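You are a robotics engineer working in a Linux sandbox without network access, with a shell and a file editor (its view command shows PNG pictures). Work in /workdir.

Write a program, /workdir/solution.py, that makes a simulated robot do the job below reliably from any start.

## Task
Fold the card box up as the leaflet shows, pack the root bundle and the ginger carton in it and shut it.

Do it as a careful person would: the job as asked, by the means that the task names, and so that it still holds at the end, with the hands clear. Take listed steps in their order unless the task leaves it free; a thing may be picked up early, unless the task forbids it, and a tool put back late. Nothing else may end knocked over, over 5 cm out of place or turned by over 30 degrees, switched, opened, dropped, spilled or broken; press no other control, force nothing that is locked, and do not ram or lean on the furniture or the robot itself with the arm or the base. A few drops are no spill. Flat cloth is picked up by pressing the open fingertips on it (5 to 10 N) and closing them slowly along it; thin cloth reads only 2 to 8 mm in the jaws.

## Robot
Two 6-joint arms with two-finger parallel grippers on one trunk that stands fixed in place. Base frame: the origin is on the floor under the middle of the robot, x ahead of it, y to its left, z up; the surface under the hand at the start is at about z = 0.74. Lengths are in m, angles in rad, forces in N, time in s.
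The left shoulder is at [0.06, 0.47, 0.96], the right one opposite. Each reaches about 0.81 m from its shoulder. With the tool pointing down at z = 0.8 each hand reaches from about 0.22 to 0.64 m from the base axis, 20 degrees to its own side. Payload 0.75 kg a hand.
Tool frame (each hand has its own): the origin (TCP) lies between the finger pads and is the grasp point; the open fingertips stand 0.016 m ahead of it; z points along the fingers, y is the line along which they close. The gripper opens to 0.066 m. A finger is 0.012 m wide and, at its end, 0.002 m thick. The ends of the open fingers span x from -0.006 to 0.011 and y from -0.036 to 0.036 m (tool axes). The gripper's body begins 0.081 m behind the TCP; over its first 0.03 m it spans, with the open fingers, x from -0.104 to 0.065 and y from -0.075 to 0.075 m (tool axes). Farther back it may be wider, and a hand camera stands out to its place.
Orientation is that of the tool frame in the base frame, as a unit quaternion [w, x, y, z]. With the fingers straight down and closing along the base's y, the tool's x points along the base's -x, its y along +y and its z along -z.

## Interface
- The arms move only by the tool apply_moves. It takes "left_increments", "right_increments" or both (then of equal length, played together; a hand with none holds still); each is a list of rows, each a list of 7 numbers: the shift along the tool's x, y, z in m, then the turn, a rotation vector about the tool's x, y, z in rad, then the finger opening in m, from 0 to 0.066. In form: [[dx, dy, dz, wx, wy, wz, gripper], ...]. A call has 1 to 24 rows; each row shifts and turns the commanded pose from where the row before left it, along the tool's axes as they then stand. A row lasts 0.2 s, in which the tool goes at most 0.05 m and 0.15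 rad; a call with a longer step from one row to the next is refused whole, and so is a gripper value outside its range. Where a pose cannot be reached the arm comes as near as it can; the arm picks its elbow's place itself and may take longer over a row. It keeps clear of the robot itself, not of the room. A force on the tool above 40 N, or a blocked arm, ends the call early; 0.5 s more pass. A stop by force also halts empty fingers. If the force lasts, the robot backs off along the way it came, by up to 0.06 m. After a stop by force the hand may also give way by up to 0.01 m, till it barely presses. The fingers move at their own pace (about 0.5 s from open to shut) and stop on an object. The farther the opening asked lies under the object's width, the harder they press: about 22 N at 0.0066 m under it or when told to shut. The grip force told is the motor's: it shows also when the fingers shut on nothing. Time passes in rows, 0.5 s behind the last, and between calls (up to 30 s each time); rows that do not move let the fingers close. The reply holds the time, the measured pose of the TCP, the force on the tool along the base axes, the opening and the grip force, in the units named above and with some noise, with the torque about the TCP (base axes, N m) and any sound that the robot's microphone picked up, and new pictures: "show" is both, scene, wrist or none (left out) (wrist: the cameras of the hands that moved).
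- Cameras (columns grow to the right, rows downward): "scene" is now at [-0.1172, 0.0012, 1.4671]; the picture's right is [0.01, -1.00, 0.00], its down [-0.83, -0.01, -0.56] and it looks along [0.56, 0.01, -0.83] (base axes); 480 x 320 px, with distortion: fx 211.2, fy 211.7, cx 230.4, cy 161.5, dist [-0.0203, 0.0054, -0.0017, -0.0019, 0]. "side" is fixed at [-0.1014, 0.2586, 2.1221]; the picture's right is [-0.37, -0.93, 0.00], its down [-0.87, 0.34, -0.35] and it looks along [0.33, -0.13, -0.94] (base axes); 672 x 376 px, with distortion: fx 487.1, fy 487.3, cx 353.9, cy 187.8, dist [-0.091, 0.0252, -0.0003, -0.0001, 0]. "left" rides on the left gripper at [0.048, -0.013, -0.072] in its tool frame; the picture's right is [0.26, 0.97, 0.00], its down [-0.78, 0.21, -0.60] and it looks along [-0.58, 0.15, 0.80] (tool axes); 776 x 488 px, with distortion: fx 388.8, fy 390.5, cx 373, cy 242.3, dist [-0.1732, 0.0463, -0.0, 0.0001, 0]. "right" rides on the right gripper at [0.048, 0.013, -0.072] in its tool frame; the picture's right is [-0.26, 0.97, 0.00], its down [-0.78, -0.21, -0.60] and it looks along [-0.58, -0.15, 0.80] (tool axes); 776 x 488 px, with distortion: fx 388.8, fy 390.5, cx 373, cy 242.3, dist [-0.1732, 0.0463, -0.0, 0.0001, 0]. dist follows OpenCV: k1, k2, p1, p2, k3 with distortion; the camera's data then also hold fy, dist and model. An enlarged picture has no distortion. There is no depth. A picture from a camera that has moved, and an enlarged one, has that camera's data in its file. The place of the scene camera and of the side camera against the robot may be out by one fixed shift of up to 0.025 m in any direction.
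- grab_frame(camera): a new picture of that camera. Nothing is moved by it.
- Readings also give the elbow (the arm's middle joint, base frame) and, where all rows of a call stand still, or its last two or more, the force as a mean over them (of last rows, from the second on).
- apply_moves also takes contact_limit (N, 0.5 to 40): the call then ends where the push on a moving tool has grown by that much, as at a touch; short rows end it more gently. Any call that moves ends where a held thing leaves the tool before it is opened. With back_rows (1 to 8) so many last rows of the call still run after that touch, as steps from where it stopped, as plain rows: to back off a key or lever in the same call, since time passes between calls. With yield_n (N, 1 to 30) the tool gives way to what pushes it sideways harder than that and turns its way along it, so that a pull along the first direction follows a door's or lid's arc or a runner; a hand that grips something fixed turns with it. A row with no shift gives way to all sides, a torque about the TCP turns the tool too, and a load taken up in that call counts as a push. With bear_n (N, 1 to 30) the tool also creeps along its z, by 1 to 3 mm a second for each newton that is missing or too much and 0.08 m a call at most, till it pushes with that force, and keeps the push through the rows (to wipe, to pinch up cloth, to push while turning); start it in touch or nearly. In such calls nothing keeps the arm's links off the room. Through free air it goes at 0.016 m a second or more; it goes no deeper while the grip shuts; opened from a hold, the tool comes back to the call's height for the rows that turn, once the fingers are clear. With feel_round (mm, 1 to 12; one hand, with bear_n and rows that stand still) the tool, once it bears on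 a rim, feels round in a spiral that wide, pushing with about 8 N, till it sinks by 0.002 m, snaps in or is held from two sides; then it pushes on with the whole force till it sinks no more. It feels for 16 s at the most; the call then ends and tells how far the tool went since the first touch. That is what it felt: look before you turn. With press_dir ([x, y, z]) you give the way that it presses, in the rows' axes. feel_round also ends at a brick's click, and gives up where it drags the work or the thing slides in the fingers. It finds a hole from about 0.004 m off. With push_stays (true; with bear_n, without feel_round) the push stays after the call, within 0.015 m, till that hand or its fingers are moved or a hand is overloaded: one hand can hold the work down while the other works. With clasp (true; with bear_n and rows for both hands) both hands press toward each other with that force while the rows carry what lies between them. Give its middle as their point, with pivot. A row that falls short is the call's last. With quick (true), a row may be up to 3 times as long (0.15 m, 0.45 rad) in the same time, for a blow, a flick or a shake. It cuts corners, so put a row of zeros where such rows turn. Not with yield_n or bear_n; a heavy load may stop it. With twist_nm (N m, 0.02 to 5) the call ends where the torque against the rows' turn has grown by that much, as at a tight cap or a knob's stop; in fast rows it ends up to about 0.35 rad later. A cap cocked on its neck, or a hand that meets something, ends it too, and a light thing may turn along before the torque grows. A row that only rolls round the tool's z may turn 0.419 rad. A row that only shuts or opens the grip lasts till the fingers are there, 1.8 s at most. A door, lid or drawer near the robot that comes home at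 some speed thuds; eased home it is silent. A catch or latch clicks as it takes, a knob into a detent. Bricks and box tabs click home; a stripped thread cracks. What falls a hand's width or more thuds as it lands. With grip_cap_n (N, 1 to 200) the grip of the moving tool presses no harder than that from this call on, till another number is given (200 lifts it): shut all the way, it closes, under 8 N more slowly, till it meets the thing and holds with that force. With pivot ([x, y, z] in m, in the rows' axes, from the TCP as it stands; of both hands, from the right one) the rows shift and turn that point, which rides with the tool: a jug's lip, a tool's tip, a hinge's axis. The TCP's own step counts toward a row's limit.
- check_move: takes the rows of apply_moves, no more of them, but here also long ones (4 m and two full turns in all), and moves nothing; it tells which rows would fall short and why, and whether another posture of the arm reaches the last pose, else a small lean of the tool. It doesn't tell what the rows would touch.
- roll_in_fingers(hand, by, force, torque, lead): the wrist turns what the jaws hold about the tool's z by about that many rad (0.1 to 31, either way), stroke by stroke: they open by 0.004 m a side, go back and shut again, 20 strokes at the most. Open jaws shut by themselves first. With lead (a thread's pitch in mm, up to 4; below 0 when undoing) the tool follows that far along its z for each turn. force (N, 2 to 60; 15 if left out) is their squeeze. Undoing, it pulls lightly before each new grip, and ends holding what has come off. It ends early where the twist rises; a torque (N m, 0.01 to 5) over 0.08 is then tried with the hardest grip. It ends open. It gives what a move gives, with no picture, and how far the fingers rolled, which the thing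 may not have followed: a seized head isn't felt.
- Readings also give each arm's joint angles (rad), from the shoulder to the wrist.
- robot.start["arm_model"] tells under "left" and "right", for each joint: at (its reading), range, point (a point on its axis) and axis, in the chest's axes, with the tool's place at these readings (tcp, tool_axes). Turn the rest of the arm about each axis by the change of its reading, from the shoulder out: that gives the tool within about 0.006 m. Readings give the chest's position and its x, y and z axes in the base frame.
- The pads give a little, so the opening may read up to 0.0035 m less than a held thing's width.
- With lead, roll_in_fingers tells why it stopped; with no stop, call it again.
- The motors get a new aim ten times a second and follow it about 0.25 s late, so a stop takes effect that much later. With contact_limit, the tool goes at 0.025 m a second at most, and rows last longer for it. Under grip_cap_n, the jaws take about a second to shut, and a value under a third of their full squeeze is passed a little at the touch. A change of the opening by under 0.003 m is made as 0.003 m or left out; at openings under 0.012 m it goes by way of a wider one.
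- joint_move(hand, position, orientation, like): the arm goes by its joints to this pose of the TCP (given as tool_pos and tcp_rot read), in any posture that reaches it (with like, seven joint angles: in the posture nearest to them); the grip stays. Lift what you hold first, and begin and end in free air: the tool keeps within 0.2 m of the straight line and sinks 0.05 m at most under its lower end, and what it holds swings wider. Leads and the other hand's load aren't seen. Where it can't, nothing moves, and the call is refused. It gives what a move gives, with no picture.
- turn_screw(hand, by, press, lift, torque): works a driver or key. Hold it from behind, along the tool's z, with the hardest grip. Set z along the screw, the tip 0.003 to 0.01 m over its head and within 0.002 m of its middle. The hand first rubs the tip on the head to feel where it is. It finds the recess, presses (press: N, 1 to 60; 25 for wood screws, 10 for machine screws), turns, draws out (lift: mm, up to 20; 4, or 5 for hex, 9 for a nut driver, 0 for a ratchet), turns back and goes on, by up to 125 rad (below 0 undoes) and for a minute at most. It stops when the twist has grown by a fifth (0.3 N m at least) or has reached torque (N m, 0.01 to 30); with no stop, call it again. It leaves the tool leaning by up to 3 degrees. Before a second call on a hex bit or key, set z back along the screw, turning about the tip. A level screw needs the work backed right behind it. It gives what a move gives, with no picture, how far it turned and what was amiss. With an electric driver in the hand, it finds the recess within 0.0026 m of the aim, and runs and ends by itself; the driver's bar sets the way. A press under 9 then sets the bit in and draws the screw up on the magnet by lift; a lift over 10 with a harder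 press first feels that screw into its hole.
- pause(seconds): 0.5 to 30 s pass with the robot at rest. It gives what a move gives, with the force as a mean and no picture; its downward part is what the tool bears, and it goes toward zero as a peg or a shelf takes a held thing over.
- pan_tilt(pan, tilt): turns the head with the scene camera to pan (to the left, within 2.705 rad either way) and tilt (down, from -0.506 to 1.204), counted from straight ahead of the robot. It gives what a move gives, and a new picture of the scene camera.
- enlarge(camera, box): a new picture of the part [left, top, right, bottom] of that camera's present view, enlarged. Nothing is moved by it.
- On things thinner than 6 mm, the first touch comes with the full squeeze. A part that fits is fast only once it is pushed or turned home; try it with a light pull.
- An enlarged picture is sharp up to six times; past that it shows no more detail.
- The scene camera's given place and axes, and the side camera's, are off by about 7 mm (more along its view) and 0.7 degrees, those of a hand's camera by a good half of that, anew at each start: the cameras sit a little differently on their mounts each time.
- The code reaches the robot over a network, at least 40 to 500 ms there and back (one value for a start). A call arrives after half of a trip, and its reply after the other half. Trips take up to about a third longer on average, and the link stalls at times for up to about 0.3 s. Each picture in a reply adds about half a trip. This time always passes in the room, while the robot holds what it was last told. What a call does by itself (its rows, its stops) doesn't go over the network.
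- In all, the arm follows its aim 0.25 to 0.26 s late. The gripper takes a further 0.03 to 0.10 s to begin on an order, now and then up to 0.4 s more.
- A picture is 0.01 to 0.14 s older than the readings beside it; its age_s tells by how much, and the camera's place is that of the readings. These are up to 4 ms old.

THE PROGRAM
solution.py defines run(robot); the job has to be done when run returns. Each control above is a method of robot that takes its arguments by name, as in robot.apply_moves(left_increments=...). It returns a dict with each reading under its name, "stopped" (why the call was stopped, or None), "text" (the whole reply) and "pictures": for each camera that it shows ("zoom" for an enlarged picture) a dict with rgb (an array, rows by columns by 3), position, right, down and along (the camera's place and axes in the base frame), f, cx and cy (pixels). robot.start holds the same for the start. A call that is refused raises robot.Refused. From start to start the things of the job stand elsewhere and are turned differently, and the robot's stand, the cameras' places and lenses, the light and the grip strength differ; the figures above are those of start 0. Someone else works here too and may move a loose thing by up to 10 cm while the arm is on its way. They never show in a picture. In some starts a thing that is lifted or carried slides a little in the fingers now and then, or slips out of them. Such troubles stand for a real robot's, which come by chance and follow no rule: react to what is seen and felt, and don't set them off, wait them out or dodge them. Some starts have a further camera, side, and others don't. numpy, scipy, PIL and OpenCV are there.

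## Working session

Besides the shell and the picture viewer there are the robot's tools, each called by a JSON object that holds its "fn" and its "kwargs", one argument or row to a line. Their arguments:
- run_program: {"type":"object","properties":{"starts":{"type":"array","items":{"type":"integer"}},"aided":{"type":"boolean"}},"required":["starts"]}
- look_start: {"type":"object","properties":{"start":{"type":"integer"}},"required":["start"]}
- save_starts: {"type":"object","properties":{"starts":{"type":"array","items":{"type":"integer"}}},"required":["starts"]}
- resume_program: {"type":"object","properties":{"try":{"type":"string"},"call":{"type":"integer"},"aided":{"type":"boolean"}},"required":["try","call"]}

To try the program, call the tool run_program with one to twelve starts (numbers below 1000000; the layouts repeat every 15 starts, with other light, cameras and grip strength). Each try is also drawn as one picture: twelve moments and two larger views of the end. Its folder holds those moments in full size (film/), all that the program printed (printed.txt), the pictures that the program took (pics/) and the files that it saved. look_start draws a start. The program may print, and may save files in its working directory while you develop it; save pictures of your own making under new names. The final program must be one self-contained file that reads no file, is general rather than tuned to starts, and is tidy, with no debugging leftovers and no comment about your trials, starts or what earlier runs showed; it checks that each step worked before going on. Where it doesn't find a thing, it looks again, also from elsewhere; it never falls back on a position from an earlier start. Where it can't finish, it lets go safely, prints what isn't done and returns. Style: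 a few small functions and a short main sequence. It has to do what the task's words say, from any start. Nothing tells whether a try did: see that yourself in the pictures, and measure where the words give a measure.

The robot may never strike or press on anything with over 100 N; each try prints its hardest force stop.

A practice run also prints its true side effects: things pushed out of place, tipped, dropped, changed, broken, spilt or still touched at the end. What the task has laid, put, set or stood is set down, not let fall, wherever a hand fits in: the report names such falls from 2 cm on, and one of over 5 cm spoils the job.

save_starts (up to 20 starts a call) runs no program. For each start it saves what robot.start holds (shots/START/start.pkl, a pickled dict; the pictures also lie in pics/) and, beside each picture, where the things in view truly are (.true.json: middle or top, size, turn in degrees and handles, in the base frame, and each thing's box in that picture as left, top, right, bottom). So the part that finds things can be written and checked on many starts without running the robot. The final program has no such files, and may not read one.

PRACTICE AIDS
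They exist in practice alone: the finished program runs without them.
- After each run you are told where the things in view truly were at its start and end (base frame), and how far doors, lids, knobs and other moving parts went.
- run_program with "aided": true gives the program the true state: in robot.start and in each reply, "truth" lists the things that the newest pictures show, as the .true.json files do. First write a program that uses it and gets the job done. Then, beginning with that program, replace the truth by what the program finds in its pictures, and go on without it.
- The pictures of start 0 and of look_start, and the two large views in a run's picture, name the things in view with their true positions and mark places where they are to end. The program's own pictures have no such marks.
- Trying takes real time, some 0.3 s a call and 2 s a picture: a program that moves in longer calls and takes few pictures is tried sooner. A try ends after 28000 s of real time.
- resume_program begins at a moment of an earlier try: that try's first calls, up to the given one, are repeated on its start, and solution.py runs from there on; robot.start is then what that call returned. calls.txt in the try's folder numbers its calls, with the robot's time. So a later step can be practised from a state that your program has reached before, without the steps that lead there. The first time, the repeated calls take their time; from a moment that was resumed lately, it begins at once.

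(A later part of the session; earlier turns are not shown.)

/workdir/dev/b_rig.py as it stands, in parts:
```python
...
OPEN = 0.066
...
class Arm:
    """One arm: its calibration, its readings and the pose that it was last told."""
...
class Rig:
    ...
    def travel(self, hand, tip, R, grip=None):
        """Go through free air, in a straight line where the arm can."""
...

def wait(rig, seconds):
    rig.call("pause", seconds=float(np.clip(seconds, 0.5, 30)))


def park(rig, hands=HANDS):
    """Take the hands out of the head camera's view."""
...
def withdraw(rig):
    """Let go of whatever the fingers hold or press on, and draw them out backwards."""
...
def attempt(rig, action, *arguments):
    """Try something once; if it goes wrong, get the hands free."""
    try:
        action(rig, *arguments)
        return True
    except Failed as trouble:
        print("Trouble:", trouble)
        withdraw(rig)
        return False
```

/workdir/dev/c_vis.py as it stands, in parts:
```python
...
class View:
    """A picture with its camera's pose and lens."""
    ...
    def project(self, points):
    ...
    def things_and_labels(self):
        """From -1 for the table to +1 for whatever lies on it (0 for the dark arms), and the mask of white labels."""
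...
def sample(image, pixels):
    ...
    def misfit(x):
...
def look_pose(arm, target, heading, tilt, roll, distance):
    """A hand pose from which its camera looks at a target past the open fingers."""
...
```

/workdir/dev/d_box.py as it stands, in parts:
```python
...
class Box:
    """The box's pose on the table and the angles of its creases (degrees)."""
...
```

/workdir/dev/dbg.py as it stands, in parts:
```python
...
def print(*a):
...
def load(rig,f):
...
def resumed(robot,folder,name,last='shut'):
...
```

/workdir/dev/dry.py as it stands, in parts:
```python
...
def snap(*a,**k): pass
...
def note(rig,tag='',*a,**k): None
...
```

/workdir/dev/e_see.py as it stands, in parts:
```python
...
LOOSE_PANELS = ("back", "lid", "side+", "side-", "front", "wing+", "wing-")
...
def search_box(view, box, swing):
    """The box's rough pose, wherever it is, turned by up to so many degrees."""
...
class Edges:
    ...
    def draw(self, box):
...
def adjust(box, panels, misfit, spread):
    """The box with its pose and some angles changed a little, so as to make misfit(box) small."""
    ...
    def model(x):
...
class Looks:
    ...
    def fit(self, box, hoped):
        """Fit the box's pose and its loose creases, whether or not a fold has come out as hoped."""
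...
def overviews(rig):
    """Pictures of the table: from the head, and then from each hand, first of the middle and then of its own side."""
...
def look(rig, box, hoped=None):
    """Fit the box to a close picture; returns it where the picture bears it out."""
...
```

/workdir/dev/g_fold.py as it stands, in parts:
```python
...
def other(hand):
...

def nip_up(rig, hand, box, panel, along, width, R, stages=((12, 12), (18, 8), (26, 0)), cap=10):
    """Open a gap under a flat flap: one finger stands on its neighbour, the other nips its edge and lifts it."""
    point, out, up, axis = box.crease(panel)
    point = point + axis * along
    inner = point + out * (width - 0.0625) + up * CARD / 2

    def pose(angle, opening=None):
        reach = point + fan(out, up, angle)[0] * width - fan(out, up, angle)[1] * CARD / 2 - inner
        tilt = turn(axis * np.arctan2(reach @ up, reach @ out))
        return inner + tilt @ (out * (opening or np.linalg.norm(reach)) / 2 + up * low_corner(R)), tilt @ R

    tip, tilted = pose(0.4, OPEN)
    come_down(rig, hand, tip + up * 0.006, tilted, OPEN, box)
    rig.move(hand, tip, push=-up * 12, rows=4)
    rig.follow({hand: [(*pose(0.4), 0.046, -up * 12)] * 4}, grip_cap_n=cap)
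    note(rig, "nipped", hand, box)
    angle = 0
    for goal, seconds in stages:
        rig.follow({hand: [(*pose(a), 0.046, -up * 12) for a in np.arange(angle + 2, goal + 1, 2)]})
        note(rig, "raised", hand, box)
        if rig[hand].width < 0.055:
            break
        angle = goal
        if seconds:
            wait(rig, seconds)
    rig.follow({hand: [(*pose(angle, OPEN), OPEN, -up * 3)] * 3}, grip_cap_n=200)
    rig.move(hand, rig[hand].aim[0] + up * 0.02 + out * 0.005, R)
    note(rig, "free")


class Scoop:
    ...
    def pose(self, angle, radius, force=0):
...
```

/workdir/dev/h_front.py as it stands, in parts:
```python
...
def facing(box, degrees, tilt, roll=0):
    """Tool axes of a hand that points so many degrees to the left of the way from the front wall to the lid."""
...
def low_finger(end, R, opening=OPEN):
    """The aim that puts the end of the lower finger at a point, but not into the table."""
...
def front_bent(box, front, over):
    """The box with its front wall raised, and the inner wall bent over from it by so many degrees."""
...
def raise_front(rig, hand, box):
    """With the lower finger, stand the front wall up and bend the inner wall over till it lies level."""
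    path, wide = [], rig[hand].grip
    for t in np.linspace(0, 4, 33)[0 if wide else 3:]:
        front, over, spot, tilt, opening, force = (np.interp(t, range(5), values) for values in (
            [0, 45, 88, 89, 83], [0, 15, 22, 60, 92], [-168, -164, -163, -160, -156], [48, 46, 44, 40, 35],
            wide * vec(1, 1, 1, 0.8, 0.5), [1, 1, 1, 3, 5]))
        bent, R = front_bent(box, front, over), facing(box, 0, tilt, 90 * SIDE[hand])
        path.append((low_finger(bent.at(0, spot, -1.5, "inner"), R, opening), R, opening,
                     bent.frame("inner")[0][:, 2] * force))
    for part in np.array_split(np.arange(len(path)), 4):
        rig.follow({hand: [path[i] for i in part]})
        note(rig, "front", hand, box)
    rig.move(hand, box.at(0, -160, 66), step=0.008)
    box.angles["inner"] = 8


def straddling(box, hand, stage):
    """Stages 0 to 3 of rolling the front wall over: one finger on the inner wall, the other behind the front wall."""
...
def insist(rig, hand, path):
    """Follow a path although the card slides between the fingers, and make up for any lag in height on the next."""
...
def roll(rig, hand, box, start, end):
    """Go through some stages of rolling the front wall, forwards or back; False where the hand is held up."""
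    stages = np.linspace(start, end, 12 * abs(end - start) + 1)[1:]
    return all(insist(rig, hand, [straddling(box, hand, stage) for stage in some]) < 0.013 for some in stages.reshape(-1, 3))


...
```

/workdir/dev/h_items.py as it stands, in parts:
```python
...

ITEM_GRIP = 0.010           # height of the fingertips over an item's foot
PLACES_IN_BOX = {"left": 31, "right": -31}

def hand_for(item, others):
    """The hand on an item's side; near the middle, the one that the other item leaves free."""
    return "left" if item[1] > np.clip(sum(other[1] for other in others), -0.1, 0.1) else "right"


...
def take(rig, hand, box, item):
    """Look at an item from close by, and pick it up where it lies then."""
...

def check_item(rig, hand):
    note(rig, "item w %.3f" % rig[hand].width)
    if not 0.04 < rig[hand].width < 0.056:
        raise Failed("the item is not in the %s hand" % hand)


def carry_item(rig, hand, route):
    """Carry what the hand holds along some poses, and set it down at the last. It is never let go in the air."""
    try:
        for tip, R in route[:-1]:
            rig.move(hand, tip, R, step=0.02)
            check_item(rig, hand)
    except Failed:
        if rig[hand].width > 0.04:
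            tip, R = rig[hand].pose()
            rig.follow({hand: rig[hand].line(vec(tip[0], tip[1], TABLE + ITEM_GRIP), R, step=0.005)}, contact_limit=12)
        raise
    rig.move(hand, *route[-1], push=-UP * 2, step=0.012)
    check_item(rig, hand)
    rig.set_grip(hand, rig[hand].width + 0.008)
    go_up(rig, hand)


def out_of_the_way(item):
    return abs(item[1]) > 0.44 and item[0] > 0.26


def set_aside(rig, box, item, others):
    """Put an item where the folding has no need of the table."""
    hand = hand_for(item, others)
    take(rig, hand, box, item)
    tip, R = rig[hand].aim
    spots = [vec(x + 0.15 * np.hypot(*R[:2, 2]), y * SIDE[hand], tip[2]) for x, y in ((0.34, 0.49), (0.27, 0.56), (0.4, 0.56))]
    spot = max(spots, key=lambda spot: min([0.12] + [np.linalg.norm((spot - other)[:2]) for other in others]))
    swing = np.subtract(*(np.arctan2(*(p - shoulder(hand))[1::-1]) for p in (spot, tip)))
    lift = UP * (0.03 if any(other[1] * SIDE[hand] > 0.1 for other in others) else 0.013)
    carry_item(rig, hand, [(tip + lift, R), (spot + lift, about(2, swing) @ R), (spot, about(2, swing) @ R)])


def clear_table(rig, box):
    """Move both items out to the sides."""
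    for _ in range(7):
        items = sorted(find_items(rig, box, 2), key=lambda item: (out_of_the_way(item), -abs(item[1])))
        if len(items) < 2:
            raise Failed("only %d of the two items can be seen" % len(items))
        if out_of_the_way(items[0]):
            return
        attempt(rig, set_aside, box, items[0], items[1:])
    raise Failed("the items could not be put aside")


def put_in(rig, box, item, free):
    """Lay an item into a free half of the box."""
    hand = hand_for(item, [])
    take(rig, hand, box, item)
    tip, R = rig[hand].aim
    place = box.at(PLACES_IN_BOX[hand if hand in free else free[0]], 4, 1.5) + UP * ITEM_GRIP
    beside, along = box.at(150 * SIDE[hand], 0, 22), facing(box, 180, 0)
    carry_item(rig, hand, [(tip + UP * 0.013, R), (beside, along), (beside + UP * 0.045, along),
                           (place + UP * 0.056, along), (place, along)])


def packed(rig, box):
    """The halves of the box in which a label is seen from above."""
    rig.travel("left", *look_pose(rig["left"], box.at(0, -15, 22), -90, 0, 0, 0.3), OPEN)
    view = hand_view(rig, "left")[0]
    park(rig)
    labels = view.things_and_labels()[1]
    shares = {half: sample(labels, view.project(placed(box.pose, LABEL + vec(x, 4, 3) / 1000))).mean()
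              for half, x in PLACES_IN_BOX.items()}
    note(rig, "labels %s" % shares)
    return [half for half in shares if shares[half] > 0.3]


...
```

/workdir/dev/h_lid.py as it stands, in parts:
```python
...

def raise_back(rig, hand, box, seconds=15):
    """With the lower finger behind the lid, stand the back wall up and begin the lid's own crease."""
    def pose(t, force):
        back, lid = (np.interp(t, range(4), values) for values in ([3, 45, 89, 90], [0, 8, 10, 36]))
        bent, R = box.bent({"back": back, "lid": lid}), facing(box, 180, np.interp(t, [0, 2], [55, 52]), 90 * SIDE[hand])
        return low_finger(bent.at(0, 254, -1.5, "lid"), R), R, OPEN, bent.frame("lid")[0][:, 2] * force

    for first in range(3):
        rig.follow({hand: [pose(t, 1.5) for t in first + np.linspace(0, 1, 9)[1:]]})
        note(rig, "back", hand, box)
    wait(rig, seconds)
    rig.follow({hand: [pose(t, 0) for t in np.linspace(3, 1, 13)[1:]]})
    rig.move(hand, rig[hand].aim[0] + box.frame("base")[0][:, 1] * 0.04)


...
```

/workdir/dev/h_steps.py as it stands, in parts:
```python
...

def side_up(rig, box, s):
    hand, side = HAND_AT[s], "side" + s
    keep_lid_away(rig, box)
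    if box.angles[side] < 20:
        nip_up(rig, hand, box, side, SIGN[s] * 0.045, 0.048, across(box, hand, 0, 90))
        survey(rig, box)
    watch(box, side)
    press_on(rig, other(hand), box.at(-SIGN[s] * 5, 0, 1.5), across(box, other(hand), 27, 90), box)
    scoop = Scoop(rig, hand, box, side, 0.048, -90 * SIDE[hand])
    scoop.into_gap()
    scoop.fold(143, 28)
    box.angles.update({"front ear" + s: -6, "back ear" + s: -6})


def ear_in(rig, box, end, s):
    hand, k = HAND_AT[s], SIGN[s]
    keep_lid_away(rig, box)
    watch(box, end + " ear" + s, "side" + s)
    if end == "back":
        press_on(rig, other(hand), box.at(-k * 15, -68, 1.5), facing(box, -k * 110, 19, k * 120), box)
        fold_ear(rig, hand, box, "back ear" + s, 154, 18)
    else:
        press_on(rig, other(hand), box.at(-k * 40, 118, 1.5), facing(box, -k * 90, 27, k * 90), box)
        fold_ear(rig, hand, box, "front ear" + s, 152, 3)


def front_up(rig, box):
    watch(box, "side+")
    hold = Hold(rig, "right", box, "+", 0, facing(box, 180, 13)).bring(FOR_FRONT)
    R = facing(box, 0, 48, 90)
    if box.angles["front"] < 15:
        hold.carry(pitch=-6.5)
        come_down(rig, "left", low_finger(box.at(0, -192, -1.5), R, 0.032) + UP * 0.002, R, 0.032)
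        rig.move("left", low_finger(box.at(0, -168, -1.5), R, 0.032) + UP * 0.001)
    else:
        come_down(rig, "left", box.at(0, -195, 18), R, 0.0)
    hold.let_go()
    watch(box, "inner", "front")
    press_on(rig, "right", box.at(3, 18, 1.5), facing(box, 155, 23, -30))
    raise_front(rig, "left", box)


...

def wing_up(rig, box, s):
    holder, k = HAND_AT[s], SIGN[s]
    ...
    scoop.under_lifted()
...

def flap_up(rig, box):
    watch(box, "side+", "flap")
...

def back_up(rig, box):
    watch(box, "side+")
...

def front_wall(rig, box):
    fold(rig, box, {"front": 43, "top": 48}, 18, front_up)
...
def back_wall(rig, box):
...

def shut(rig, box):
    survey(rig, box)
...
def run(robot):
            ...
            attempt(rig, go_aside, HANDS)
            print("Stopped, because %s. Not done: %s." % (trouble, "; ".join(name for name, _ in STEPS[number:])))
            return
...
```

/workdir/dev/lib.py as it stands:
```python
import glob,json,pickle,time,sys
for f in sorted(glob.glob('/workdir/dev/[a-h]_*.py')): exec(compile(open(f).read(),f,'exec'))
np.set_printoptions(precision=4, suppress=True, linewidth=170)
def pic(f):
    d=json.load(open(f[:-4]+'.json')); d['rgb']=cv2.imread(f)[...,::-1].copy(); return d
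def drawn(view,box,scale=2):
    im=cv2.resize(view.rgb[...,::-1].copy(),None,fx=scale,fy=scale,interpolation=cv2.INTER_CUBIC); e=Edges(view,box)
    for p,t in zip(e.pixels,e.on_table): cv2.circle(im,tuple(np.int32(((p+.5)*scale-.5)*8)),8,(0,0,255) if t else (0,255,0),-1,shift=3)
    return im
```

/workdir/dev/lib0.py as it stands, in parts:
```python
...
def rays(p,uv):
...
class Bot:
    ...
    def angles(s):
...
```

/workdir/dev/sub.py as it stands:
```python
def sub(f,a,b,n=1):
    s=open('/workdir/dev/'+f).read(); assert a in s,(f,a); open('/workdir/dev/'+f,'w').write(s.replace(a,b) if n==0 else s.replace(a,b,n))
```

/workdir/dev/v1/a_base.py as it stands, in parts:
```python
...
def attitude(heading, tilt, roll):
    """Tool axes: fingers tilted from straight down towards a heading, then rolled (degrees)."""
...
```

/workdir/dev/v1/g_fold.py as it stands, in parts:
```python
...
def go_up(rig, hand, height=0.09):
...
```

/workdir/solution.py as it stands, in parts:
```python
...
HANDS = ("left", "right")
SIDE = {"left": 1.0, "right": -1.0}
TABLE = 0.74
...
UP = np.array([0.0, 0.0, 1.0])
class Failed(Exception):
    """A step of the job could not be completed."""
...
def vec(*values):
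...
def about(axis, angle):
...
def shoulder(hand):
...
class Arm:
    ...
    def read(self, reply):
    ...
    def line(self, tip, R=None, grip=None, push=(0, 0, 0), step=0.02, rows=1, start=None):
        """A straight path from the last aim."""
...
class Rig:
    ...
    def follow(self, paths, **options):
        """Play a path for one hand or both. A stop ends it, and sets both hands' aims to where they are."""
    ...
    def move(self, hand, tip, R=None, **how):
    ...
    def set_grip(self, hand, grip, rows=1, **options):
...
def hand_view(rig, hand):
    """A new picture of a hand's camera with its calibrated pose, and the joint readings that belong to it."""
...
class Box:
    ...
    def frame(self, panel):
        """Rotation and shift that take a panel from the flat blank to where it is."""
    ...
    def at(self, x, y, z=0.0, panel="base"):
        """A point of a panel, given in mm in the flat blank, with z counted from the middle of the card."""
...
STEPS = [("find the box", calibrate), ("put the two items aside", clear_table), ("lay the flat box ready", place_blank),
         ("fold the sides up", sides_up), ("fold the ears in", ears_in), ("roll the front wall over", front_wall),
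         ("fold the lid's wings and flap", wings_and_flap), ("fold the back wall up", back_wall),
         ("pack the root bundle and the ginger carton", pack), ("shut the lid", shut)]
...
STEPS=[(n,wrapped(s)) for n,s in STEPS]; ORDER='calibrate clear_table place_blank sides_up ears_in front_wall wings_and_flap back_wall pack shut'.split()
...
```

```bash
cd /workdir; cat runs/05*/log.txt runs/049*/log.txt | grep "STOPPED" | sed 's/STOPPED [0-9]*//; s/row [0-9]*/row N/' | sort | uniq -c; cat runs/05*/log.txt runs/049*/log.txt | grep "TEXT" | sed 's/TEXT [0-9]*//' | sed 's/[0-9.]\+/N/g' | sort | uniq -c | sort -rn | head; python3 - <<'E'
import glob,pickle,numpy as np
z=[]
for run in sorted(glob.glob('/workdir/runs/051_*')):
    for f in sorted(glob.glob(run+'/held*.pk')):
        d=pickle.load(open(f,'rb')); h=d['pose'][0][2]-0.74
        if h<0.018: z.append(round(h*1000,1))
print(sorted(z))
E
sed -n 460,480p runs/051_start22/calls.txt | cut -c1-200
```

```text
     21     stopped in row N (left hand): the held thing left the tool; the commanded pose is now the measured one
     22     heard: click, click
[np.float64(8.1), np.float64(8.8), np.float64(8.8), np.float64(8.9), np.float64(9.1), np.float64(9.2), np.float64(9.2), np.float64(9.5), np.float64(9.9), np.float64(10.1), np.float64(10.1), np.float64(10.1), np.float64(10.2), np.float64(10.3), np.float64(10.4), np.float64(10.4), np.float64(10.4), np.float64(10.5), np.float64(10.5), np.float64(10.5), np.float64(10.5), np.float64(10.5), np.float64(10.7), np.float64(10.7), np.float64(10.8), np.float64(10.8), np.float64(10.8), np.float64(10.9), np.float64(11.0), np.float64(11.0), np.float64(11.0), np.float64(11.1), np.float64(11.1), np.float64(11.2), np.float64(11.2), np.float64(11.2), np.float64(11.2), np.float64(11.2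), np.float64(11.3), np.float64(11.3), np.float64(11.4), np.float64(11.5), np.float64(11.5), np.float64(11.5), np.float64(11.5), np.float64(11.5), np.float64(11.5), np.float64(11.6), np.float64(11.6), np.float64(11.6), np.float64(11.6), np.float64(11.6), np.float64(11.6), np.float64(11.7), np.float64(11.7), np.float64(11.8), np.float64(11.9), np.float64(12.0), np.float64(12.0), np.float64(12.0), np.float64(12.0), np.float64(12.0), np.float64(12.0), np.float64(12.1), np.float64(12.2), np.float64(12.2), np.float64(12.3), np.float64(12.4), np.float64(12.5), np.float64(12.6), np.float64(12.6), np.float64(12.6), np.float64(12.8), np.float64(12.8), np.float64(12.9), np.float64(13.0), np.float64(13.0), np.float64(13.1), np.float64(13.2), np.float64(13.2), np.float64(13.5), np.float64(13.6), np.float64(13.7), np.float64(13.8), np.float64(13.9), np.float64(14.0), np.float64(14.0), np.float64(14.2), np.float64(14.3), np.float64(14.4), np.float64(14.6), np.float64(14.7), np.float64(14.8), np.float64(15.3), np.float64(15.8), np.float64(16.2), np.float64(17.4)]
460 1086.0 s apply_moves
461 1087.7 s apply_moves
462 1089.3 s apply_moves
463 1089.5 s grab_frame
464 1090.7 s apply_moves
465 1090.9 s grab_frame
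466 1095.4 s apply_moves
467 1095.7 s grab_frame
468 1097.1 s apply_moves
469 1097.4 s grab_frame
470 1099.5 s apply_moves
471 1099.7 s grab_frame
472 1101.6 s apply_moves
473 1101.9 s grab_frame
474 1103.2 s apply_moves
475 1105.1 s apply_moves
476 1107.3 s apply_moves
477 1109.6 s apply_moves
478 1113.2 s apply_moves
479 1113.4 s grab_frame
480 1117.1 s apply_moves
```

```bash
cd /workdir; cat > dev/t9.py <<'E'
import sys,glob,pickle
sys.path.insert(0,'/workdir/dev')
from lib import *
def overhang(view,tip,R):
    ways = np.arange(0.0, 0.12, 0.001)
    lines = tip + np.array([[(-x, y, -0.009) for y in (-0.014, -0.007, 0, 0.007, 0.014)] for x in ways]) @ R.T
    shown = sample(view.things_and_labels()[0], view.project(lines)).mean(1)
    return 0.052 - ways[np.cumsum(shown+0.2).argmax()]
for run in sorted(glob.glob('runs/051_*')):
    out=[]
    for f in sorted(glob.glob(run+'/held*.pk')):
        d=pickle.load(open(f,'rb')); tip,R=d['pose']; v=View(*d['view'])
        ts=[t for t in d['truth'] if np.linalg.norm(np.array(t['centre'])-tip)<0.05]
        if not ts or abs(tip[1])<0.1: continue
        t=min(ts,key=lambda t:np.linalg.norm(np.array(t['centre'])-tip))
        out.append('%s%s%.0f'%(t['name'][0],'*' if abs(tip[1])<0.2 else '',overhang(v,tip,R)*1000))
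    print(run[9:],' '.join(out))
E
python3 dev/t9.py
```

```text
start15 r6 r5 r5 r5 g-0 g-1 g-0 g-0 r5 r4 r*5 r*5 g-4 g-4 g*-4 g*-4
start17 r-67 r-67 r3 r3 g-0 g-2 g-1 g-1 g-2 g-2 g*-2 g*-1 r5 r4 r*8 r*10
start19 g-2 g-4 g-2 g-1 r5 r1 r-67 r2 r3 r3 r*3 r*4 g-0 g-1 g*-0 g*-0
start20 g-1 g-1 g-1 g-1 g-0 g-0 g*-1 g*-0 r1 r-0 r*3 r*3
start21 g-2 g-3 g-2 g-1 g-0 g-1 g*1 g*-0 r9 r9 r*3 r*4
start22 g-0 g-1 g-0 g-0 r5 r4 r8 r8 g-2 g-2 g*-2 g*-1 r5 r4 r*6 r*6
start24 g-67 g-67 g-3 g-3 r*4 r*4 r5 r5 g-3 g-3 g*-2 g*-2 r3 r3 r*5 r*4
start25 g-5 g-5 g-4 g-4 r4 r4 r3 r4 g-1 g-3 g*-1 g*-1 r5 r4 r*6 r*6
start26 r6 r5 r3 r6 g-3 g-3 g-2 g-2 g1 g1 g*1 g*1 r5 r4 r*7 r*6
start28 r4 r4 r5 r5 g-5 g-5 g-1 g-1 g*-0 g*-0 r6 r6 r*7 r*7
start29 g-38 g-32 g-0 g1 g-1 g-2 g*-1 g*-1 r3 r2 r*3 r*3
start38 g-2 g-3 g-3 g-2 r4 r4 r5 r5 r6 r5 r*6 r*6 g-8 g-1 g*2 g*2
```

```bash
cd /workdir; cp -r dev/[a-h]_*.py dev/bak/ ; cat > /tmp/ed.py <<'E'
import sys; sys.path.insert(0,'/workdir/dev')
from sub import sub
f='/workdir/dev/h_items.py'
s=open(f).read()
a=s.index('def check_item'); b=s.index('def out_of_the_way')
s=s[:a]+'''def check_item(rig, hand):
    note(rig, "item w %.3f z %.3f" % (rig[hand].width, rig[hand].pose()[0][2] - TABLE))
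    if not 0.04 < rig[hand].width < 0.056:
        raise Failed("the item is not in the %s hand" % hand)


def off_centre(rig, hand):
    """How far the held item's middle lies from the fingers, going by where its far end shows against the table."""
    view, (tip, R), ways = hand_view(rig, hand)[0], rig[hand].pose(), np.arange(0, 0.12, 0.001)
    top = tip + np.array([[(-x, y, ITEM_GRIP - 0.02) for y in np.linspace(-0.014, 0.014, 5)] for x in ways]) @ R.T
    shown = sample(view.things_and_labels()[0], view.project(top)).mean(1)
    note(rig, "item off %.3f" % (ways[np.cumsum(shown + 0.2).argmax()] - 0.05))
    return abs(ways[np.cumsum(shown + 0.2).argmax()] - 0.05)


@contextlib.contextmanager
def holding(rig, hand, box, item):
    """Pick an item up. In the end, and at any trouble, it is set down before the fingers open."""
    take(rig, hand, box, item)
    arm = rig[hand]
    try:
        yield arm.aim
    finally:
        if arm.width > 0.04:
            rig.move(hand, vec(*arm.aim[0][:2], TABLE + ITEM_GRIP), push=-UP * 1.5, step=0.012)
            note(rig, "item down", hand, box)
            rig.set_grip(hand, arm.width + 0.008)
        go_up(rig, hand)


def carry_item(rig, hand, *poses):
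    """Take the held item through some poses, and see that it has come along."""
    path = []
    for tip, R in poses:
        path += rig[hand].line(tip, R, start=path[-1] if path else None)
        path += path[-1:]
    rig.follow({hand: path})
    check_item(rig, hand)


'''+s[b:]
a=s.index('def set_aside'); b=s.index('def clear_table')
s=s[:a]+'''def set_aside(rig, box, item, others):
    """Put an item where the folding has no need of the table."""
    hand = hand_for(item, others)
    lift = UP * (0.03 if any(other[1] * SIDE[hand] > 0.1 for other in others) else 0.013)
    with holding(rig, hand, box, item) as (tip, R):
        spots = [vec(x + 0.15 * np.hypot(*R[:2, 2]), y * SIDE[hand], tip[2]) for x, y in PLACES_ASIDE]
        spot = max(spots, key=lambda spot: min([0.12] + [np.linalg.norm((spot - other)[:2]) for other in others]))
        swing = np.subtract(*(np.arctan2(*(p - shoulder(hand))[1::-1]) for p in (spot, tip)))
        carry_item(rig, hand, (tip + lift, R), (spot + lift, about(2, swing) @ R))


'''+s[b:]
a=s.index('def put_in'); b=s.index('def packed')
s=s[:a]+'''def put_in(rig, box, item, free):
    """Lay an item into a free half of the box."""
    hand, along = hand_for(item, []), facing(box, 180, 0)
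    place = box.at(PLACES_IN_BOX[hand if hand in free else free[0]], 4, 1.5) + UP * ITEM_GRIP
    beside = box.at(150 * SIDE[hand], 0, 20)
    over = [(beside, along), (beside + UP * 0.05, along), (place + UP * 0.06, along)]
    with holding(rig, hand, box, item) as (tip, R):
        carry_item(rig, hand, (tip + UP * 0.013, R), over[0])
        if off_centre(rig, hand) > 0.015:
            raise Failed("the item does not sit squarely in the fingers")
        carry_item(rig, hand, *over[1:], (place + UP * 0.026, along))
        if rig[hand].pose()[0][2] > place[2] + 0.038:
            carry_item(rig, hand, *over[::-1])
            raise Failed("the item does not go into the box")


'''+s[b:]
s=s.replace('ITEM_GRIP = 0.010 ','ITEM_GRIP = 0.008 ').replace('PLACES_IN_BOX = {','PLACES_ASIDE = (0.34, 0.49), (0.27, 0.56), (0.4, 0.56)\nPLACES_IN_BOX = {')
open(f,'w').write(s)

sub('/workdir/dev/h_front.py','''    path, wide = [], rig[hand].grip
    for t in np.linspace(0, 4, 33)[0 if wide else 3:]:
        front, over, spot, tilt, opening, force = (np.interp(t, range(5), values) for values in (
            [0, 45, 88, 89, 83], [0, 15, 22, 60, 92], [-168, -164, -163, -160, -156], [48, 46, 44, 40, 35],
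            wide * vec(1, 1, 1, 0.8, 0.5), [1, 1, 1, 3, 5]))
        bent, R = front_bent(box, front, over), facing(box, 0, tilt, 90 * SIDE[hand])
        path.append((low_finger(bent.at(0, spot, -1.5, "inner"), R, opening), R, opening,
                     bent.frame("inner")[0][:, 2] * force))
    for part in np.array_split(np.arange(len(path)), 4):
        rig.follow({hand: [path[i] for i in part]})
        note(rig, "front", hand, box)
''','''    def pose(stage):
        front, over, spot, tilt, opening, force = (np.interp(stage, range(5), values) for values in (
            [0, 45, 88, 89, 83], [0, 15, 22, 60, 92], [-168, -164, -163, -160, -156], [48, 46, 44, 40, 35],
            wide * vec(1, 1, 1, 0.8, 0.5), [1, 1, 1, 3, 5]))
        bent, R = front_bent(box, front, over), facing(box, 0, tilt, 90 * SIDE[hand])
        return low_finger(bent.at(0, spot, -1.5, "inner"), R, opening), R, opening, bent.frame("inner")[0][:, 2] * force

    wide = rig[hand].grip
    for stages in np.array_split(np.linspace(0, 4, 33)[0 if wide else 3:], 4):
        rig.follow({hand: [pose(stage) for stage in stages]})
        note(rig, "front", hand, box)
''')
sub('/workdir/dev/g_fold.py','def nip_up(rig, hand, box, panel, along, width, R, stages=((12, 12), (18, 8), (26, 0)), cap=10):','def nip_up(rig, hand, box, panel, along, width, R):')
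sub('/workdir/dev/g_fold.py','grip_cap_n=cap)','grip_cap_n=10)')
sub('/workdir/dev/g_fold.py','for goal, seconds in stages:','for goal, seconds in (12, 12), (18, 8), (26, 0):')
E
python3 /tmp/ed.py
cat > dev/final.py <<'E'
"""Builds the tidy program: python3 dev/final.py [out]"""
import glob,re,sys
src=open('/workdir/dev/head.txt').read()+''.join(open(f).read() for f in sorted(glob.glob('/workdir/dev/[a-h]_*.py')))
lines=[l for l in src.split('\n') if not re.match(r'\s*(for hand in HANDS: )?(note|snap|watch)\(',l)]
out=sys.argv[1] if len(sys.argv)>1 else '/workdir/solution.py'
open(out,'w').write('\n'.join(lines).rstrip('\n')+'\n')
compile(open(out).read(),out,'exec')
E
cat > dev/head.txt <<'E'
"""Fold the card box as its leaflet shows, pack the root bundle and the ginger carton, and shut the lid.

The flat blank first serves as a measure by which both arms and the cameras are calibrated. After that, each crease
is folded by one hand while the other holds the box. A model of the folding box is fitted to the head camera's
picture after every step, and a step that has not come out right is done again. STEPS, at the end, gives the order.
"""
E
python3 dev/final.py /tmp/f.py; wc -l /tmp/f.py; python3 -m pyflakes /tmp/f.py; python3 -m vulture /tmp/f.py; awk 'length>125' /tmp/f.py | wc -l; python3 - <<'E'
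import re
s=open('/tmp/f.py').read()
for n in re.findall(r'def (\w+)',s)+re.findall(r'\b([A-Z][A-Z_]{2,})\b(?=[^\n]*= )',s):
    if len(re.findall(r'\b%s\b'%n,s))<2: print('unused',n)
E
cat dev/dry.py dev/d1.py
```

```text
1779 /tmp/f.py
8
unused __getitem__
unused on_plane
# offline dry run: python3 dry.py eN  -> reach / clearance report
import sys,glob,pickle
for f in sorted(glob.glob('/workdir/dev/[a-h]_*.py'))+['/workdir/dev/dbg.py']: exec(compile(open(f).read(),f,'exec'))
from scipy.spatial import cKDTree
print=_print
def boxpts(x,y,d,st=6):
    g=np.stack(np.meshgrid(*[np.linspace(a,b,int((b-a)/st)+2) for a,b in (x,y,d)],indexing='ij'),-1)
    m=np.zeros(g.shape[:3],bool); m[[0,-1]]=m[:,[0,-1]]=m[:,:,[0,-1]]=True
    return g[m]
PARTS=dict(rail=boxpts((-22,22),(-75,75),(88,120)),cam=boxpts((30,72),(-34,34),(82,127)),brk=boxpts((-112,-25),(-30,30),(108,160)),body=boxpts((-30,30),(-35,35),(97,230)))
def cloud(h,q,e,w):
    p,R=true_tcp(h,q,e); tip=p+R[:,2]*TIP; out={}
    for s in (1,-1):
        out['f%+d'%s]=np.array([(x,s*y,d) for d in np.arange(0,89,4) for y in np.linspace(w*500+d*.14,w*500+2+d*.424,4) for x in np.linspace(-1,1,5)*min(6+d*.344,30)])
    out.update(PARTS); out={k:(v*[1,1,-1]/1000)@R.T+tip for k,v in out.items()}
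    el,wr=chain(h,q+e[:6])[:2]; a=unit(wr-el); u=unit(np.cross(a,UP)); v=np.cross(a,u)
    out['fore']=np.array([el+(wr-el)*t+0.035*(np.cos(k)*u+np.sin(k)*v) for t in np.linspace(0,1.05,20) for k in np.arange(0,6.28,.5)])
    return out
def panelpts(n):
    P=np.float32(PANELS[n][3]); lo,hi=P.min(0),P.max(0)
    return np.array([(x,y,0) for x in np.linspace(lo[0],hi[0],int((hi[0]-lo[0])/3)+2) for y in np.linspace(lo[1],hi[1],int((hi[1]-lo[1])/3)+2) if cv2.pointPolygonTest(P,(x,y),True)>-0.1])/1000
PP={n:panelpts(n) for n in PANELS}
DRY=dict(box=None,tag='',verbose=True)
def clearance(rig):
    C={h:cloud(h,rig[h].q,rig[h].errors,rig[h].width) for h in HANDS}; r={}
    A=[(k,v) for k,v in C['right'].items()]; lab=np.concatenate([[k]*len(v) for k,v in A]); T=cKDTree(np.vstack([v for k,v in A]))
    for k,v in C['left'].items():
        d,i=T.query(v,distance_upper_bound=0.04); j=d.argmin()
        if d[j]<0.02: r['L%s-R%s'%(k,lab[i[j]])]=d[j]
    b=DRY['box']; BP={}
    if b is not None:
        for n in PANELS:
            R,p=b.frame(n); v=PP[n]@R.T+p
            if v[:,2].max()>TABLE+0.008: BP[n]=cKDTree(v)
    for h in HANDS:
        for k,v in C[h].items():
            if k[0]!='f' or k=='fore':
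                if v[:,2].min()-TABLE<0.012: r[h[0]+k+'-table']=v[:,2].min()-TABLE
            d=np.maximum(v[:,0]-0.176,v[:,2]-0.833).min()
            if d<0.015: r[h[0]+k+'-slab']=d
            d=np.maximum(0.52-v[:,0],np.maximum(0.16-v[:,1],v[:,2]-1.01)).min()
            if d<0.01: r[h[0]+k+'-leaf']=d
            for n,T in BP.items():
                d=T.query(v,distance_upper_bound=0.02)[0].min()-0.0015
                if d<(0.002 if k[:2] in('f+','f-') else 0.008) and not (n in DRY.get('skip',()) and k[:2] in('f+','f-')): r[h[0]+k+'-'+n]=d
        q=rig[h].q; m=np.minimum(q-JOINT_RANGE[:,0],JOINT_RANGE[:,1]-q)
        if m.min()<0.12: r[h[0]+'q%d'%(m.argmin()+1)]=m.min()/10
        sp=np.linalg.norm(chain(h,q)[1]-shoulder(h))
        if sp>0.585: r[h[0]+'span']=0.6039-sp
        if abs(q[4])<0.25: r[h[0]+'q5sing']=abs(q[4])/10
    return r
def report(kind,rs):
    m={}
    for r in rs:
        for k,v in r.items(): m[k]=min(m.get(k,1),v)
    if m and DRY['verbose']: print('   %s %s:'%(kind,'<'.join(sys._getframe(i).f_code.co_name for i in (2,3,4))),' '.join('%s=%.0f'%(k,v*1000) for k,v in m.items()))
def _jump(self,hand,tip,R,near=None):
    arm=self[hand]; q=arm.joints(np.array(tip),R,near)
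    if q is None: raise Failed('jump %s %s'%(hand,tip))
    q0=arm.q.copy(); rs=[]
    for t in np.linspace(0,1,10)[1:]: arm.q=q0+(q-q0)*t; rs.append(clearance(self))
    arm.aim=(np.array(tip,float),R); arm.push=np.zeros(3); arm.halted=False; report('jump '+hand[0],rs)
def _follow(self,paths,**o):
    n=max(map(len,paths.values())); rs=[]
    for i in range(n):
        for h,path in paths.items():
            tip,R,g,push=path[min(i,len(path)-1)]; a=self[h]; q=a.joints(tip,R,a.q)
            if q is None: raise Failed('reach %s %s'%(h,tip))
            if np.abs(q-a.q).max()>0.6: print('   JOINT JUMP',h,np.round(q-a.q,2))
            a.q=q; a.aim=(tip,R); a.grip=g; a.push=push
            a.width=max(g,0.002) if 'grip_cap_n' not in o else a.width
        if i%2==0 or i==n-1: rs.append(clearance(self))
    report('move '+''.join(h[0] for h in paths),rs); return True
def _sg(self,h,g,rows=1,**o): self[h].grip=g; self[h].width=g
import collections
Rig.old=collections.defaultdict(lambda:90)
Rig.set_grip=_sg; Rig.jump=_jump; Rig.follow=_follow
Rig.call=lambda self,c,**a: dict(text='',stopped=None,truth=[])
def truth(*a,**k): pass
def snap(*a,**k): pass
def save(*a,**k): pass
def note(rig,tag='',*a,**k): None
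def look(rig,box,hoped=None): return box.bent(hoped or {})
def pinch(rig,h): rig[h].width=0.002; rig[h].grip=0
def check_item(rig,h): rig[h].width=0.048
def tb(*a,**k): pass
def zoom(rig,h,P,half=0):
    pos,ax=camera_pose(h,rig[h].q,rig[h].errors); d=(P-pos)@ax; DRY.setdefault("z",0) or print("cam",pos,"px",d[:2]/d[2]*390,"dist",d[2]); DRY["z"]=1
def watch(box,*skip): DRY['box']=box; DRY['skip']=skip
class Rb: start=pickle.load(open('/workdir/shots/0/start.pkl','rb'))
if __name__=='__main__':
    exec(open('/workdir/dev/%s.py'%sys.argv[1]).read()); run(Rb())
def run(robot):
    rig=Rig(robot); box=Box(vec(0.40,0,np.radians(-164))); park(rig)
    place_blank(rig,box); box.pose=LID_AWAY.copy()
    for st in (sides_up,ears_in,front_wall,wings_and_flap,back_wall):
        print('==',st.__name__); st(rig,box)
    print('== pack'); keep_at(rig,box,PACKING,'left','+',-10,0); park(rig)
    global hand_view, search_items
    hand_view=lambda *a:(0,0); search_items=lambda v,b,it,**k:[it]
    for it in (vec(0.34,0.49,1.2),vec(0.34,-0.49,2.2)): put_in(rig,box,it,list(HANDS)); park(rig)
    rig.travel("left", *look_pose(rig["left"], box.at(0, -15, 22), -90, 0, 0, 0.3), OPEN); park(rig)
    print('== shut'); shut(rig,box)
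    print('== over')
    for aside in (0.05, 0.35):
        for hand in HANDS:
            rig.travel(hand, *look_pose(rig[hand], vec(0.4, aside * SIDE[hand], TABLE), -70 * SIDE[hand], 0, 0, 0.42), OPEN); park(rig)
    watch(None)
    for it in (vec(0.49,0.33,0.9),vec(0.59,-0.37,1.0),vec(0.4,0.12,2.9),vec(0.55,-0.1,1.9)): print(it); set_aside(rig,box,it,[]); park(rig)Traceback (most recent call last):
  File "/tmp/ed.py", line 81, in <module>
    sub('/workdir/dev/h_front.py','''    path, wide = [], rig[hand].grip
    ~~~^^^^^^^^^^^^^^^^^^^^^^^^^^^^^^^^^^^^^^^^^^^^^^^^^^^^^^^^^^^^^^^^^
        for t in np.linspace(0, 4, 33)[0 if wide else 3:]:
        ^^^^^^^^^^^^^^^^^^^^^^^^^^^^^^^^^^^^^^^^^^^^^^^^^^
    ...<19 lines>...
            note(rig, "front", hand, box)
            ^^^^^^^^^^^^^^^^^^^^^^^^^^^^^
    ''')
    ^^^^
  File "/workdir/dev/sub.py", line 2, in sub
    s=open('/workdir/dev/'+f).read(); assert a in s,(f,a); open('/workdir/dev/'+f,'w').write(s.replace(a,b) if n==0 else s.replace(a,b,n))
      ~~~~^^^^^^^^^^^^^^^^^^^
FileNotFoundError: [Errno 2] No such file or directory: '/workdir/dev//workdir/dev/h_front.py'
python3.13: No module named pyflakes
python3.13: No module named vulture
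```

```bash
cd /workdir; python3 - <<'E'
s=open('/tmp/ed.py').read()
s=s[:s.index("f='/workdir")]+s[s.index("sub('/workdir/dev/h_front.py'"):].replace('/workdir/dev/','')
s+='''
t=open('/workdir/dev/c_vis.py').read(); a=t.index('    def on_plane'); b=t.index('    def card_or_table'); open('/workdir/dev/c_vis.py','w').write(t[:a]+t[b:])
'''
exec(s)
E
sed -i 's/^def pinch(rig,h).*/&\ndef off_centre(rig,h): return 0/' dev/dry.py; python3 dev/dry.py d1 2>&1 | sed -n '/== pack/,$p' | cut -c1-220; python3 dev/final.py /tmp/f.py; awk 'length>120 {print NR": "length}' /tmp/f.py | tr '\n' ' '
```

```text
== pack
== shut
   move l _follow<carry<bring: lf-1-front=-1 lf-1-top=-0 lf-1-inner=-0 lf-1-front ear+=-1 lf+1-front=-1 lf+1-front ear+=-0
   move l _follow<go_aside<attempt: lbrk-leaf=0
   jump l _jump<tuck_wings<wings_in: lq5sing=11
   jump r _jump<tuck_wings<wings_in: rq5sing=11
   jump l _jump<go_aside<attempt: lq5sing=1
   jump r _jump<go_aside<attempt: rq5sing=1
== over
[0.49 0.33 0.9 ]
   move l _follow<travel<take: lbrk-leaf=-27
   move l _follow<travel<come_down: lbrk-leaf=-29 lf+1-leaf=-45 lrail-leaf=-42 lcam-leaf=-41 lbody-leaf=-16
   move l _follow<move<come_down: lf+1-leaf=-45 lrail-leaf=-42 lcam-leaf=-41 lbody-leaf=-16 lfore-leaf=-5
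   move l _follow<carry_item<set_aside: lf+1-leaf=-20 lrail-leaf=-42 lcam-leaf=-41 lbody-leaf=-16 lfore-leaf=-4
[ 0.59 -0.37  1.  ]
[0.4  0.12 2.9 ]
[ 0.55 -0.1   1.9 ]
   move r _follow<carry_item<set_aside: rq5sing=4
   move r _follow<move<holding: rq5sing=1
   move r _follow<move<go_up: rq5sing=4
345: 129 666: 124 667: 128 737: 126 744: 121 835: 129 840: 126 881: 135 897: 136 934: 124 957: 123 1200: 122 1246: 132 1248: 122 1312: 125 1529: 121 
```

```bash
cd /workdir; awk 'length>120 {print FILENAME":"FNR": "$0}' dev/[a-h]_*.py
```

```text
dev/b_rig.py:223:             paths[hand] += arm.line(vec(min(x, 0.36), 0.25 * SIDE[hand], max(z, TABLE + 0.15)), step=0.04, start=paths[hand][-1])
dev/d_box.py:31:         "front ear": ("side", (100, -73.2), (0, -1), [(80.1, -134), (113, -134), (123, -114), (123, -73.2), (80.1, -73.2)]),
dev/d_box.py:32:         "back ear": ("side", (100, 73.2), (0, 1), [(79.8, 73.2), (122.8, 73.2), (122.8, 108.7), (112.8, 128.8), (79.8, 128.8)]),
dev/e_see.py:23:     xs, ys = np.arange(0.12 - half * cell, 0.72 + half * cell, cell), np.arange(-0.66 - half * cell, 0.66 + half * cell, cell)
dev/e_see.py:30:             shadow = view.position + (solid - view.position) * (z - view.position[2]) / (solid[:, 2:] - view.position[2])
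dev/e_see.py:121:     start, spread = np.r_[box.pose, [box.angles[panel] for panel in panels]], spread * np.r_[0.01, 0.01, 0.05, [4] * len(panels)]
dev/e_see.py:126:     return model(least_squares(lambda x: np.r_[misfit(model(x)), (x - start) / spread], start, x_scale=spread, max_nfev=12).x)
dev/e_see.py:167:             box = adjust(box, panels, lambda box: (([*edges.beside(seen, width / 2, edges.draw(box))] - expected) * weight).ravel(), 2)
dev/e_see.py:183:             box = adjust(box, panels, lambda box: np.arctan(((edges.draw(box) - found) * edges.outward).sum(1) * 3 / reach) * weight, 1)
dev/e_see.py:220:             rig.travel(hand, *look_pose(rig[hand], vec(0.4, aside * SIDE[hand], TABLE), -70 * SIDE[hand], 0, 0, 0.42), OPEN)
dev/e_see.py:243:         rough = max((search_box(view, guess, 60) for guess in (box, box.bent(hoped or {}))), key=lambda match: match[1])[0]
dev/g_fold.py:126:         return point + radial * 0.036, attitude(np.degrees(np.arctan2(radial[1], radial[0])), 14, 0), opening, np.zeros(3)
dev/h_front.py:39:             frames.append((about(2, yaw) @ about(0, np.radians(pitch)), vec(x, y, TABLE + 0.0767 * abs(np.sin(np.radians(pitch))))))
dev/h_front.py:41:         self.rig.follow({self.hand: [(origin + axes @ point, axes @ R, 0.0, np.zeros(3)) for axes, origin in frames[1:]]})
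dev/h_front.py:108:     return all(insist(rig, hand, [straddling(box, hand, stage) for stage in some]) < 0.013 for some in stages.reshape(-1, 3))
dev/h_lid.py:9:         bent, R = box.bent({"back": back, "lid": lid}), facing(box, 180, np.interp(t, [0, 2], [55, 52]), 90 * SIDE[hand])
```

```bash
cd /workdir; cat > /tmp/ed2.py <<'E'
import sys; sys.path.insert(0,'/workdir/dev')
from sub import sub
sub('b_rig.py','''            paths[hand] += arm.line(vec(min(x, 0.36), 0.25 * SIDE[hand], max(z, TABLE + 0.15)), step=0.04, start=paths[hand][-1])
''','''            aside = vec(min(x, 0.36), 0.25 * SIDE[hand], max(z, TABLE + 0.15))
            paths[hand] += arm.line(aside, step=0.04, start=paths[hand][-1])
''')
sub('d_box.py','(0, -1), [(80.1, -134), (113','(0, -1),\n                      [(80.1, -134), (113')
sub('d_box.py','(0, 1), [(79.8, 73.2), (122.8','(0, 1),\n                     [(79.8, 73.2), (122.8')
sub('e_see.py','''    xs, ys = np.arange(0.12 - half * cell, 0.72 + half * cell, cell), np.arange(-0.66 - half * cell, 0.66 + half * cell, cell)
''','''    xs, ys = (np.arange(low - half * cell, high + half * cell, cell) for low, high in ((0.12, 0.72), (-0.66, 0.66)))
''')
sub('e_see.py','''            shadow = view.position + (solid - view.position) * (z - view.position[2]) / (solid[:, 2:] - view.position[2])
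''','''            rays = solid - view.position
            shadow = view.position + rays * (z - view.position[2]) / rays[:, 2:]
''')
sub('e_see.py','''    start, spread = np.r_[box.pose, [box.angles[panel] for panel in panels]], spread * np.r_[0.01, 0.01, 0.05, [4] * len(panels)]
''','''    start = np.r_[box.pose, [box.angles[panel] for panel in panels]]
    spread = spread * np.r_[0.01, 0.01, 0.05, [4] * len(panels)]
''')
sub('e_see.py','''    return model(least_squares(lambda x: np.r_[misfit(model(x)), (x - start) / spread], start, x_scale=spread, max_nfev=12).x)
''','''    fit = least_squares(lambda x: np.r_[misfit(model(x)), (x - start) / spread], start, x_scale=spread, max_nfev=12)
    return model(fit.x)
''')
sub('e_see.py','''            box = adjust(box, panels, lambda box: (([*edges.beside(seen, width / 2, edges.draw(box))] - expected) * weight).ravel(), 2)
''','''            box = adjust(box, panels, spread=2, misfit=lambda box: np.ravel(
                ([*edges.beside(seen, width / 2, edges.draw(box))] - expected) * weight))
''')
sub('e_see.py','''            box = adjust(box, panels, lambda box: np.arctan(((edges.draw(box) - found) * edges.outward).sum(1) * 3 / reach) * weight, 1)
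''','''            box = adjust(box, panels, spread=1, misfit=lambda box: weight * np.arctan(
                ((edges.draw(box) - found) * edges.outward).sum(1) * 3 / reach))
''')
sub('e_see.py','''            rig.travel(hand, *look_pose(rig[hand], vec(0.4, aside * SIDE[hand], TABLE), -70 * SIDE[hand], 0, 0, 0.42), OPEN)
''','''            target = vec(0.4, aside * SIDE[hand], TABLE)
            rig.travel(hand, *look_pose(rig[hand], target, -70 * SIDE[hand], 0, 0, 0.42), OPEN)
''')
sub('e_see.py','''        rough = max((search_box(view, guess, 60) for guess in (box, box.bent(hoped or {}))), key=lambda match: match[1])[0]
        found = (look(rig, Box(rough.pose, box.angles), hoped) or
                 look(rig, Box(rough.pose, box.angles), {**{p: box.angles[p] for p in LOOSE_PANELS}, **(hoped or {})}))
''','''        matches = [search_box(view, guess, 60) for guess in (box, box.bent(hoped))]
        rough = Box(max(matches, key=lambda match: match[1])[0].pose, box.angles)
        found = look(rig, rough, hoped) or look(rig, rough, {**{p: box.angles[p] for p in LOOSE_PANELS}, **hoped})
''')
sub('e_see.py','''    park(rig)
    found, views = look(rig, box, hoped), overviews(rig)
''','''    park(rig)
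    hoped = hoped or {}
    found, views = look(rig, box, hoped), overviews(rig)
''')
sub('g_fold.py','''        return point + radial * 0.036, attitude(np.degrees(np.arctan2(radial[1], radial[0])), 14, 0), opening, np.zeros(3)
''','''        R = attitude(np.degrees(np.arctan2(radial[1], radial[0])), 14, 0)
        return point + radial * 0.036, R, opening, np.zeros(3)
''')
sub('h_front.py','''            frames.append((about(2, yaw) @ about(0, np.radians(pitch)), vec(x, y, TABLE + 0.0767 * abs(np.sin(np.radians(pitch))))))
''','''            tipped = about(0, np.radians(pitch))
            frames.append((about(2, yaw) @ tipped, vec(x, y, TABLE + 0.0767 * abs(tipped[2, 1]))))
''')
sub('h_front.py','''        self.rig.follow({self.hand: [(origin + axes @ point, axes @ R, 0.0, np.zeros(3)) for axes, origin in frames[1:]]})
''','''        path = [(origin + axes @ point, axes @ R, 0.0, np.zeros(3)) for axes, origin in frames[1:]]
        self.rig.follow({self.hand: path})
''')
sub('h_front.py','''    stages = np.linspace(start, end, 12 * abs(end - start) + 1)[1:]
    return all(insist(rig, hand, [straddling(box, hand, stage) for stage in some]) < 0.013 for some in stages.reshape(-1, 3))
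''','''    stages = np.linspace(start, end, 12 * abs(end - start) + 1)[1:].reshape(-1, 3)
    return all(insist(rig, hand, [straddling(box, hand, stage) for stage in some]) < 0.013 for some in stages)
''')
sub('h_lid.py','''        bent, R = box.bent({"back": back, "lid": lid}), facing(box, 180, np.interp(t, [0, 2], [55, 52]), 90 * SIDE[hand])
''','''        bent = box.bent({"back": back, "lid": lid})
        R = facing(box, 180, np.interp(t, [0, 2], [55, 52]), 90 * SIDE[hand])
''')
sub('h_lid.py','def raise_back(rig, hand, box, seconds=15):','def raise_back(rig, hand, box):')
sub('h_lid.py','    wait(rig, seconds)\n','    wait(rig, 15)\n')
sub('h_items.py','sum(other[1] for other in others)','sum(pose[1] for pose in others)')
sub('h_items.py','any(other[1] * SIDE[hand] > 0.1 for other in others)','any(pose[1] * SIDE[hand] > 0.1 for pose in others)')
sub('h_items.py','np.linalg.norm((spot - other)[:2]) for other in others','np.linalg.norm((spot - pose)[:2]) for pose in others')
def doc(f,head,text): sub(f,head+'\n',head+'\n    """'+text+'"""\n')
doc('h_steps.py','def side_up(rig, box, s):','Nip a side wall off the table, then fold it from underneath while the other hand holds the floor.')
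doc('h_steps.py','def ear_in(rig, box, end, s):','Fold one ear in while the other hand holds the far end of the box.')
doc('h_steps.py','def front_up(rig, box):','Tip the box so that a finger gets under the front wall, and crease the wall and its top.')
doc('h_steps.py','def wing_up(rig, box, s):','Tip the box so that a finger gets under a wing of the lid, and fold that wing.')
doc('h_steps.py','def flap_up(rig, box):',"Tip the box so that a finger gets under the lid's flap, and fold it.")
doc('h_steps.py','def back_up(rig, box):','Tip the box so that a finger gets under the lid, and raise the back wall by it.')
doc('h_steps.py','def front_wall(rig, box):','Raise the front wall and roll it over the ears till both of its tabs have clicked.')
doc('h_steps.py','def shut(rig, box):',"Tuck the lid's wings in between the side walls, then press it down till it stays shut.")
sub('h_steps.py','''        except Failed as trouble:
            withdraw(rig)''','''        except (Failed, ValueError, cv2.error) as trouble:
            withdraw(rig)''')
sub('h_steps.py','''            print("Stopped, because %s. Not done: %s." % (trouble, "; ".join(name for name, _ in STEPS[number:])))''','''            print("Stopped: %s. Not done: %s." % (trouble, "; ".join(name for name, _ in STEPS[number:])))''')
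E
python3 /tmp/ed2.py; python3 dev/dry.py d1 2>&1 | tail -3; python3 dev/final.py /tmp/f.py;  awk 'length>120' /tmp/f.py; grep -n "note\|watch\|snap" /tmp/f.py; python3 -c "
import numpy as np; print(issubclass(np.linalg.LinAlgError,ValueError))"
cat > dev/e28.py <<'E'
_pi=put_in; _ca=carry_item; STATE=dict(done=False)
DROPX={22:0.100,15:0.085,17:0.070,19:0.050,20:0.13}
def run(robot):
    global carry_item
    me=[s for s in DROPX if np.allclose(pickle.load(open('/workdir/runs/051_start%d/back_wall.pkl'%s,'rb'))['arms']['left']['q'][:3],Arm('left',robot.start).q[:3],atol=3e-4) and np.allclose(pickle.load(open('/workdir/runs/051_start%d/back_wall.pkl'%s,'rb'))['arms']['right']['q'][:3],Arm('right',robot.start).q[:3],atol=3e-4)][0]
    def carry_item(rig,hand,*poses):
        if len(poses)==3 and not STATE['done']:
            STATE['done']=True
            p=poses[1][0].copy(); p[1]=SIDE[hand]*DROPX[me]+STATE['y']
            _ca(rig,hand,poses[0],(p,poses[1][1])); rig.set_grip(hand,0.066); rig.set_grip(hand,0.0,rows=3); snap(rig,p); check_item(rig,hand)
        _ca(rig,hand,*poses)
    global put_in
    def put_in(rig,box,*a):
        STATE['y']=box.pose[1]; _pi(rig,box,*a)
    resumed(robot,'051_start%d'%me,'back_wall')
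E
grep "CHECKPOINT back_wall" runs/051_start{22,15,17,19,20}/log.txt
```

```text
   move r _follow<carry_item<set_aside: rq5sing=4
   move r _follow<move<holding: rq5sing=1
   move r _follow<move<go_up: rq5sing=4
True
runs/051_start22/log.txt:CHECKPOINT back_wall call 401
runs/051_start15/log.txt:CHECKPOINT back_wall call 381
runs/051_start17/log.txt:CHECKPOINT back_wall call 383
runs/051_start19/log.txt:CHECKPOINT back_wall call 417
runs/051_start20/log.txt:CHECKPOINT back_wall call 373
```

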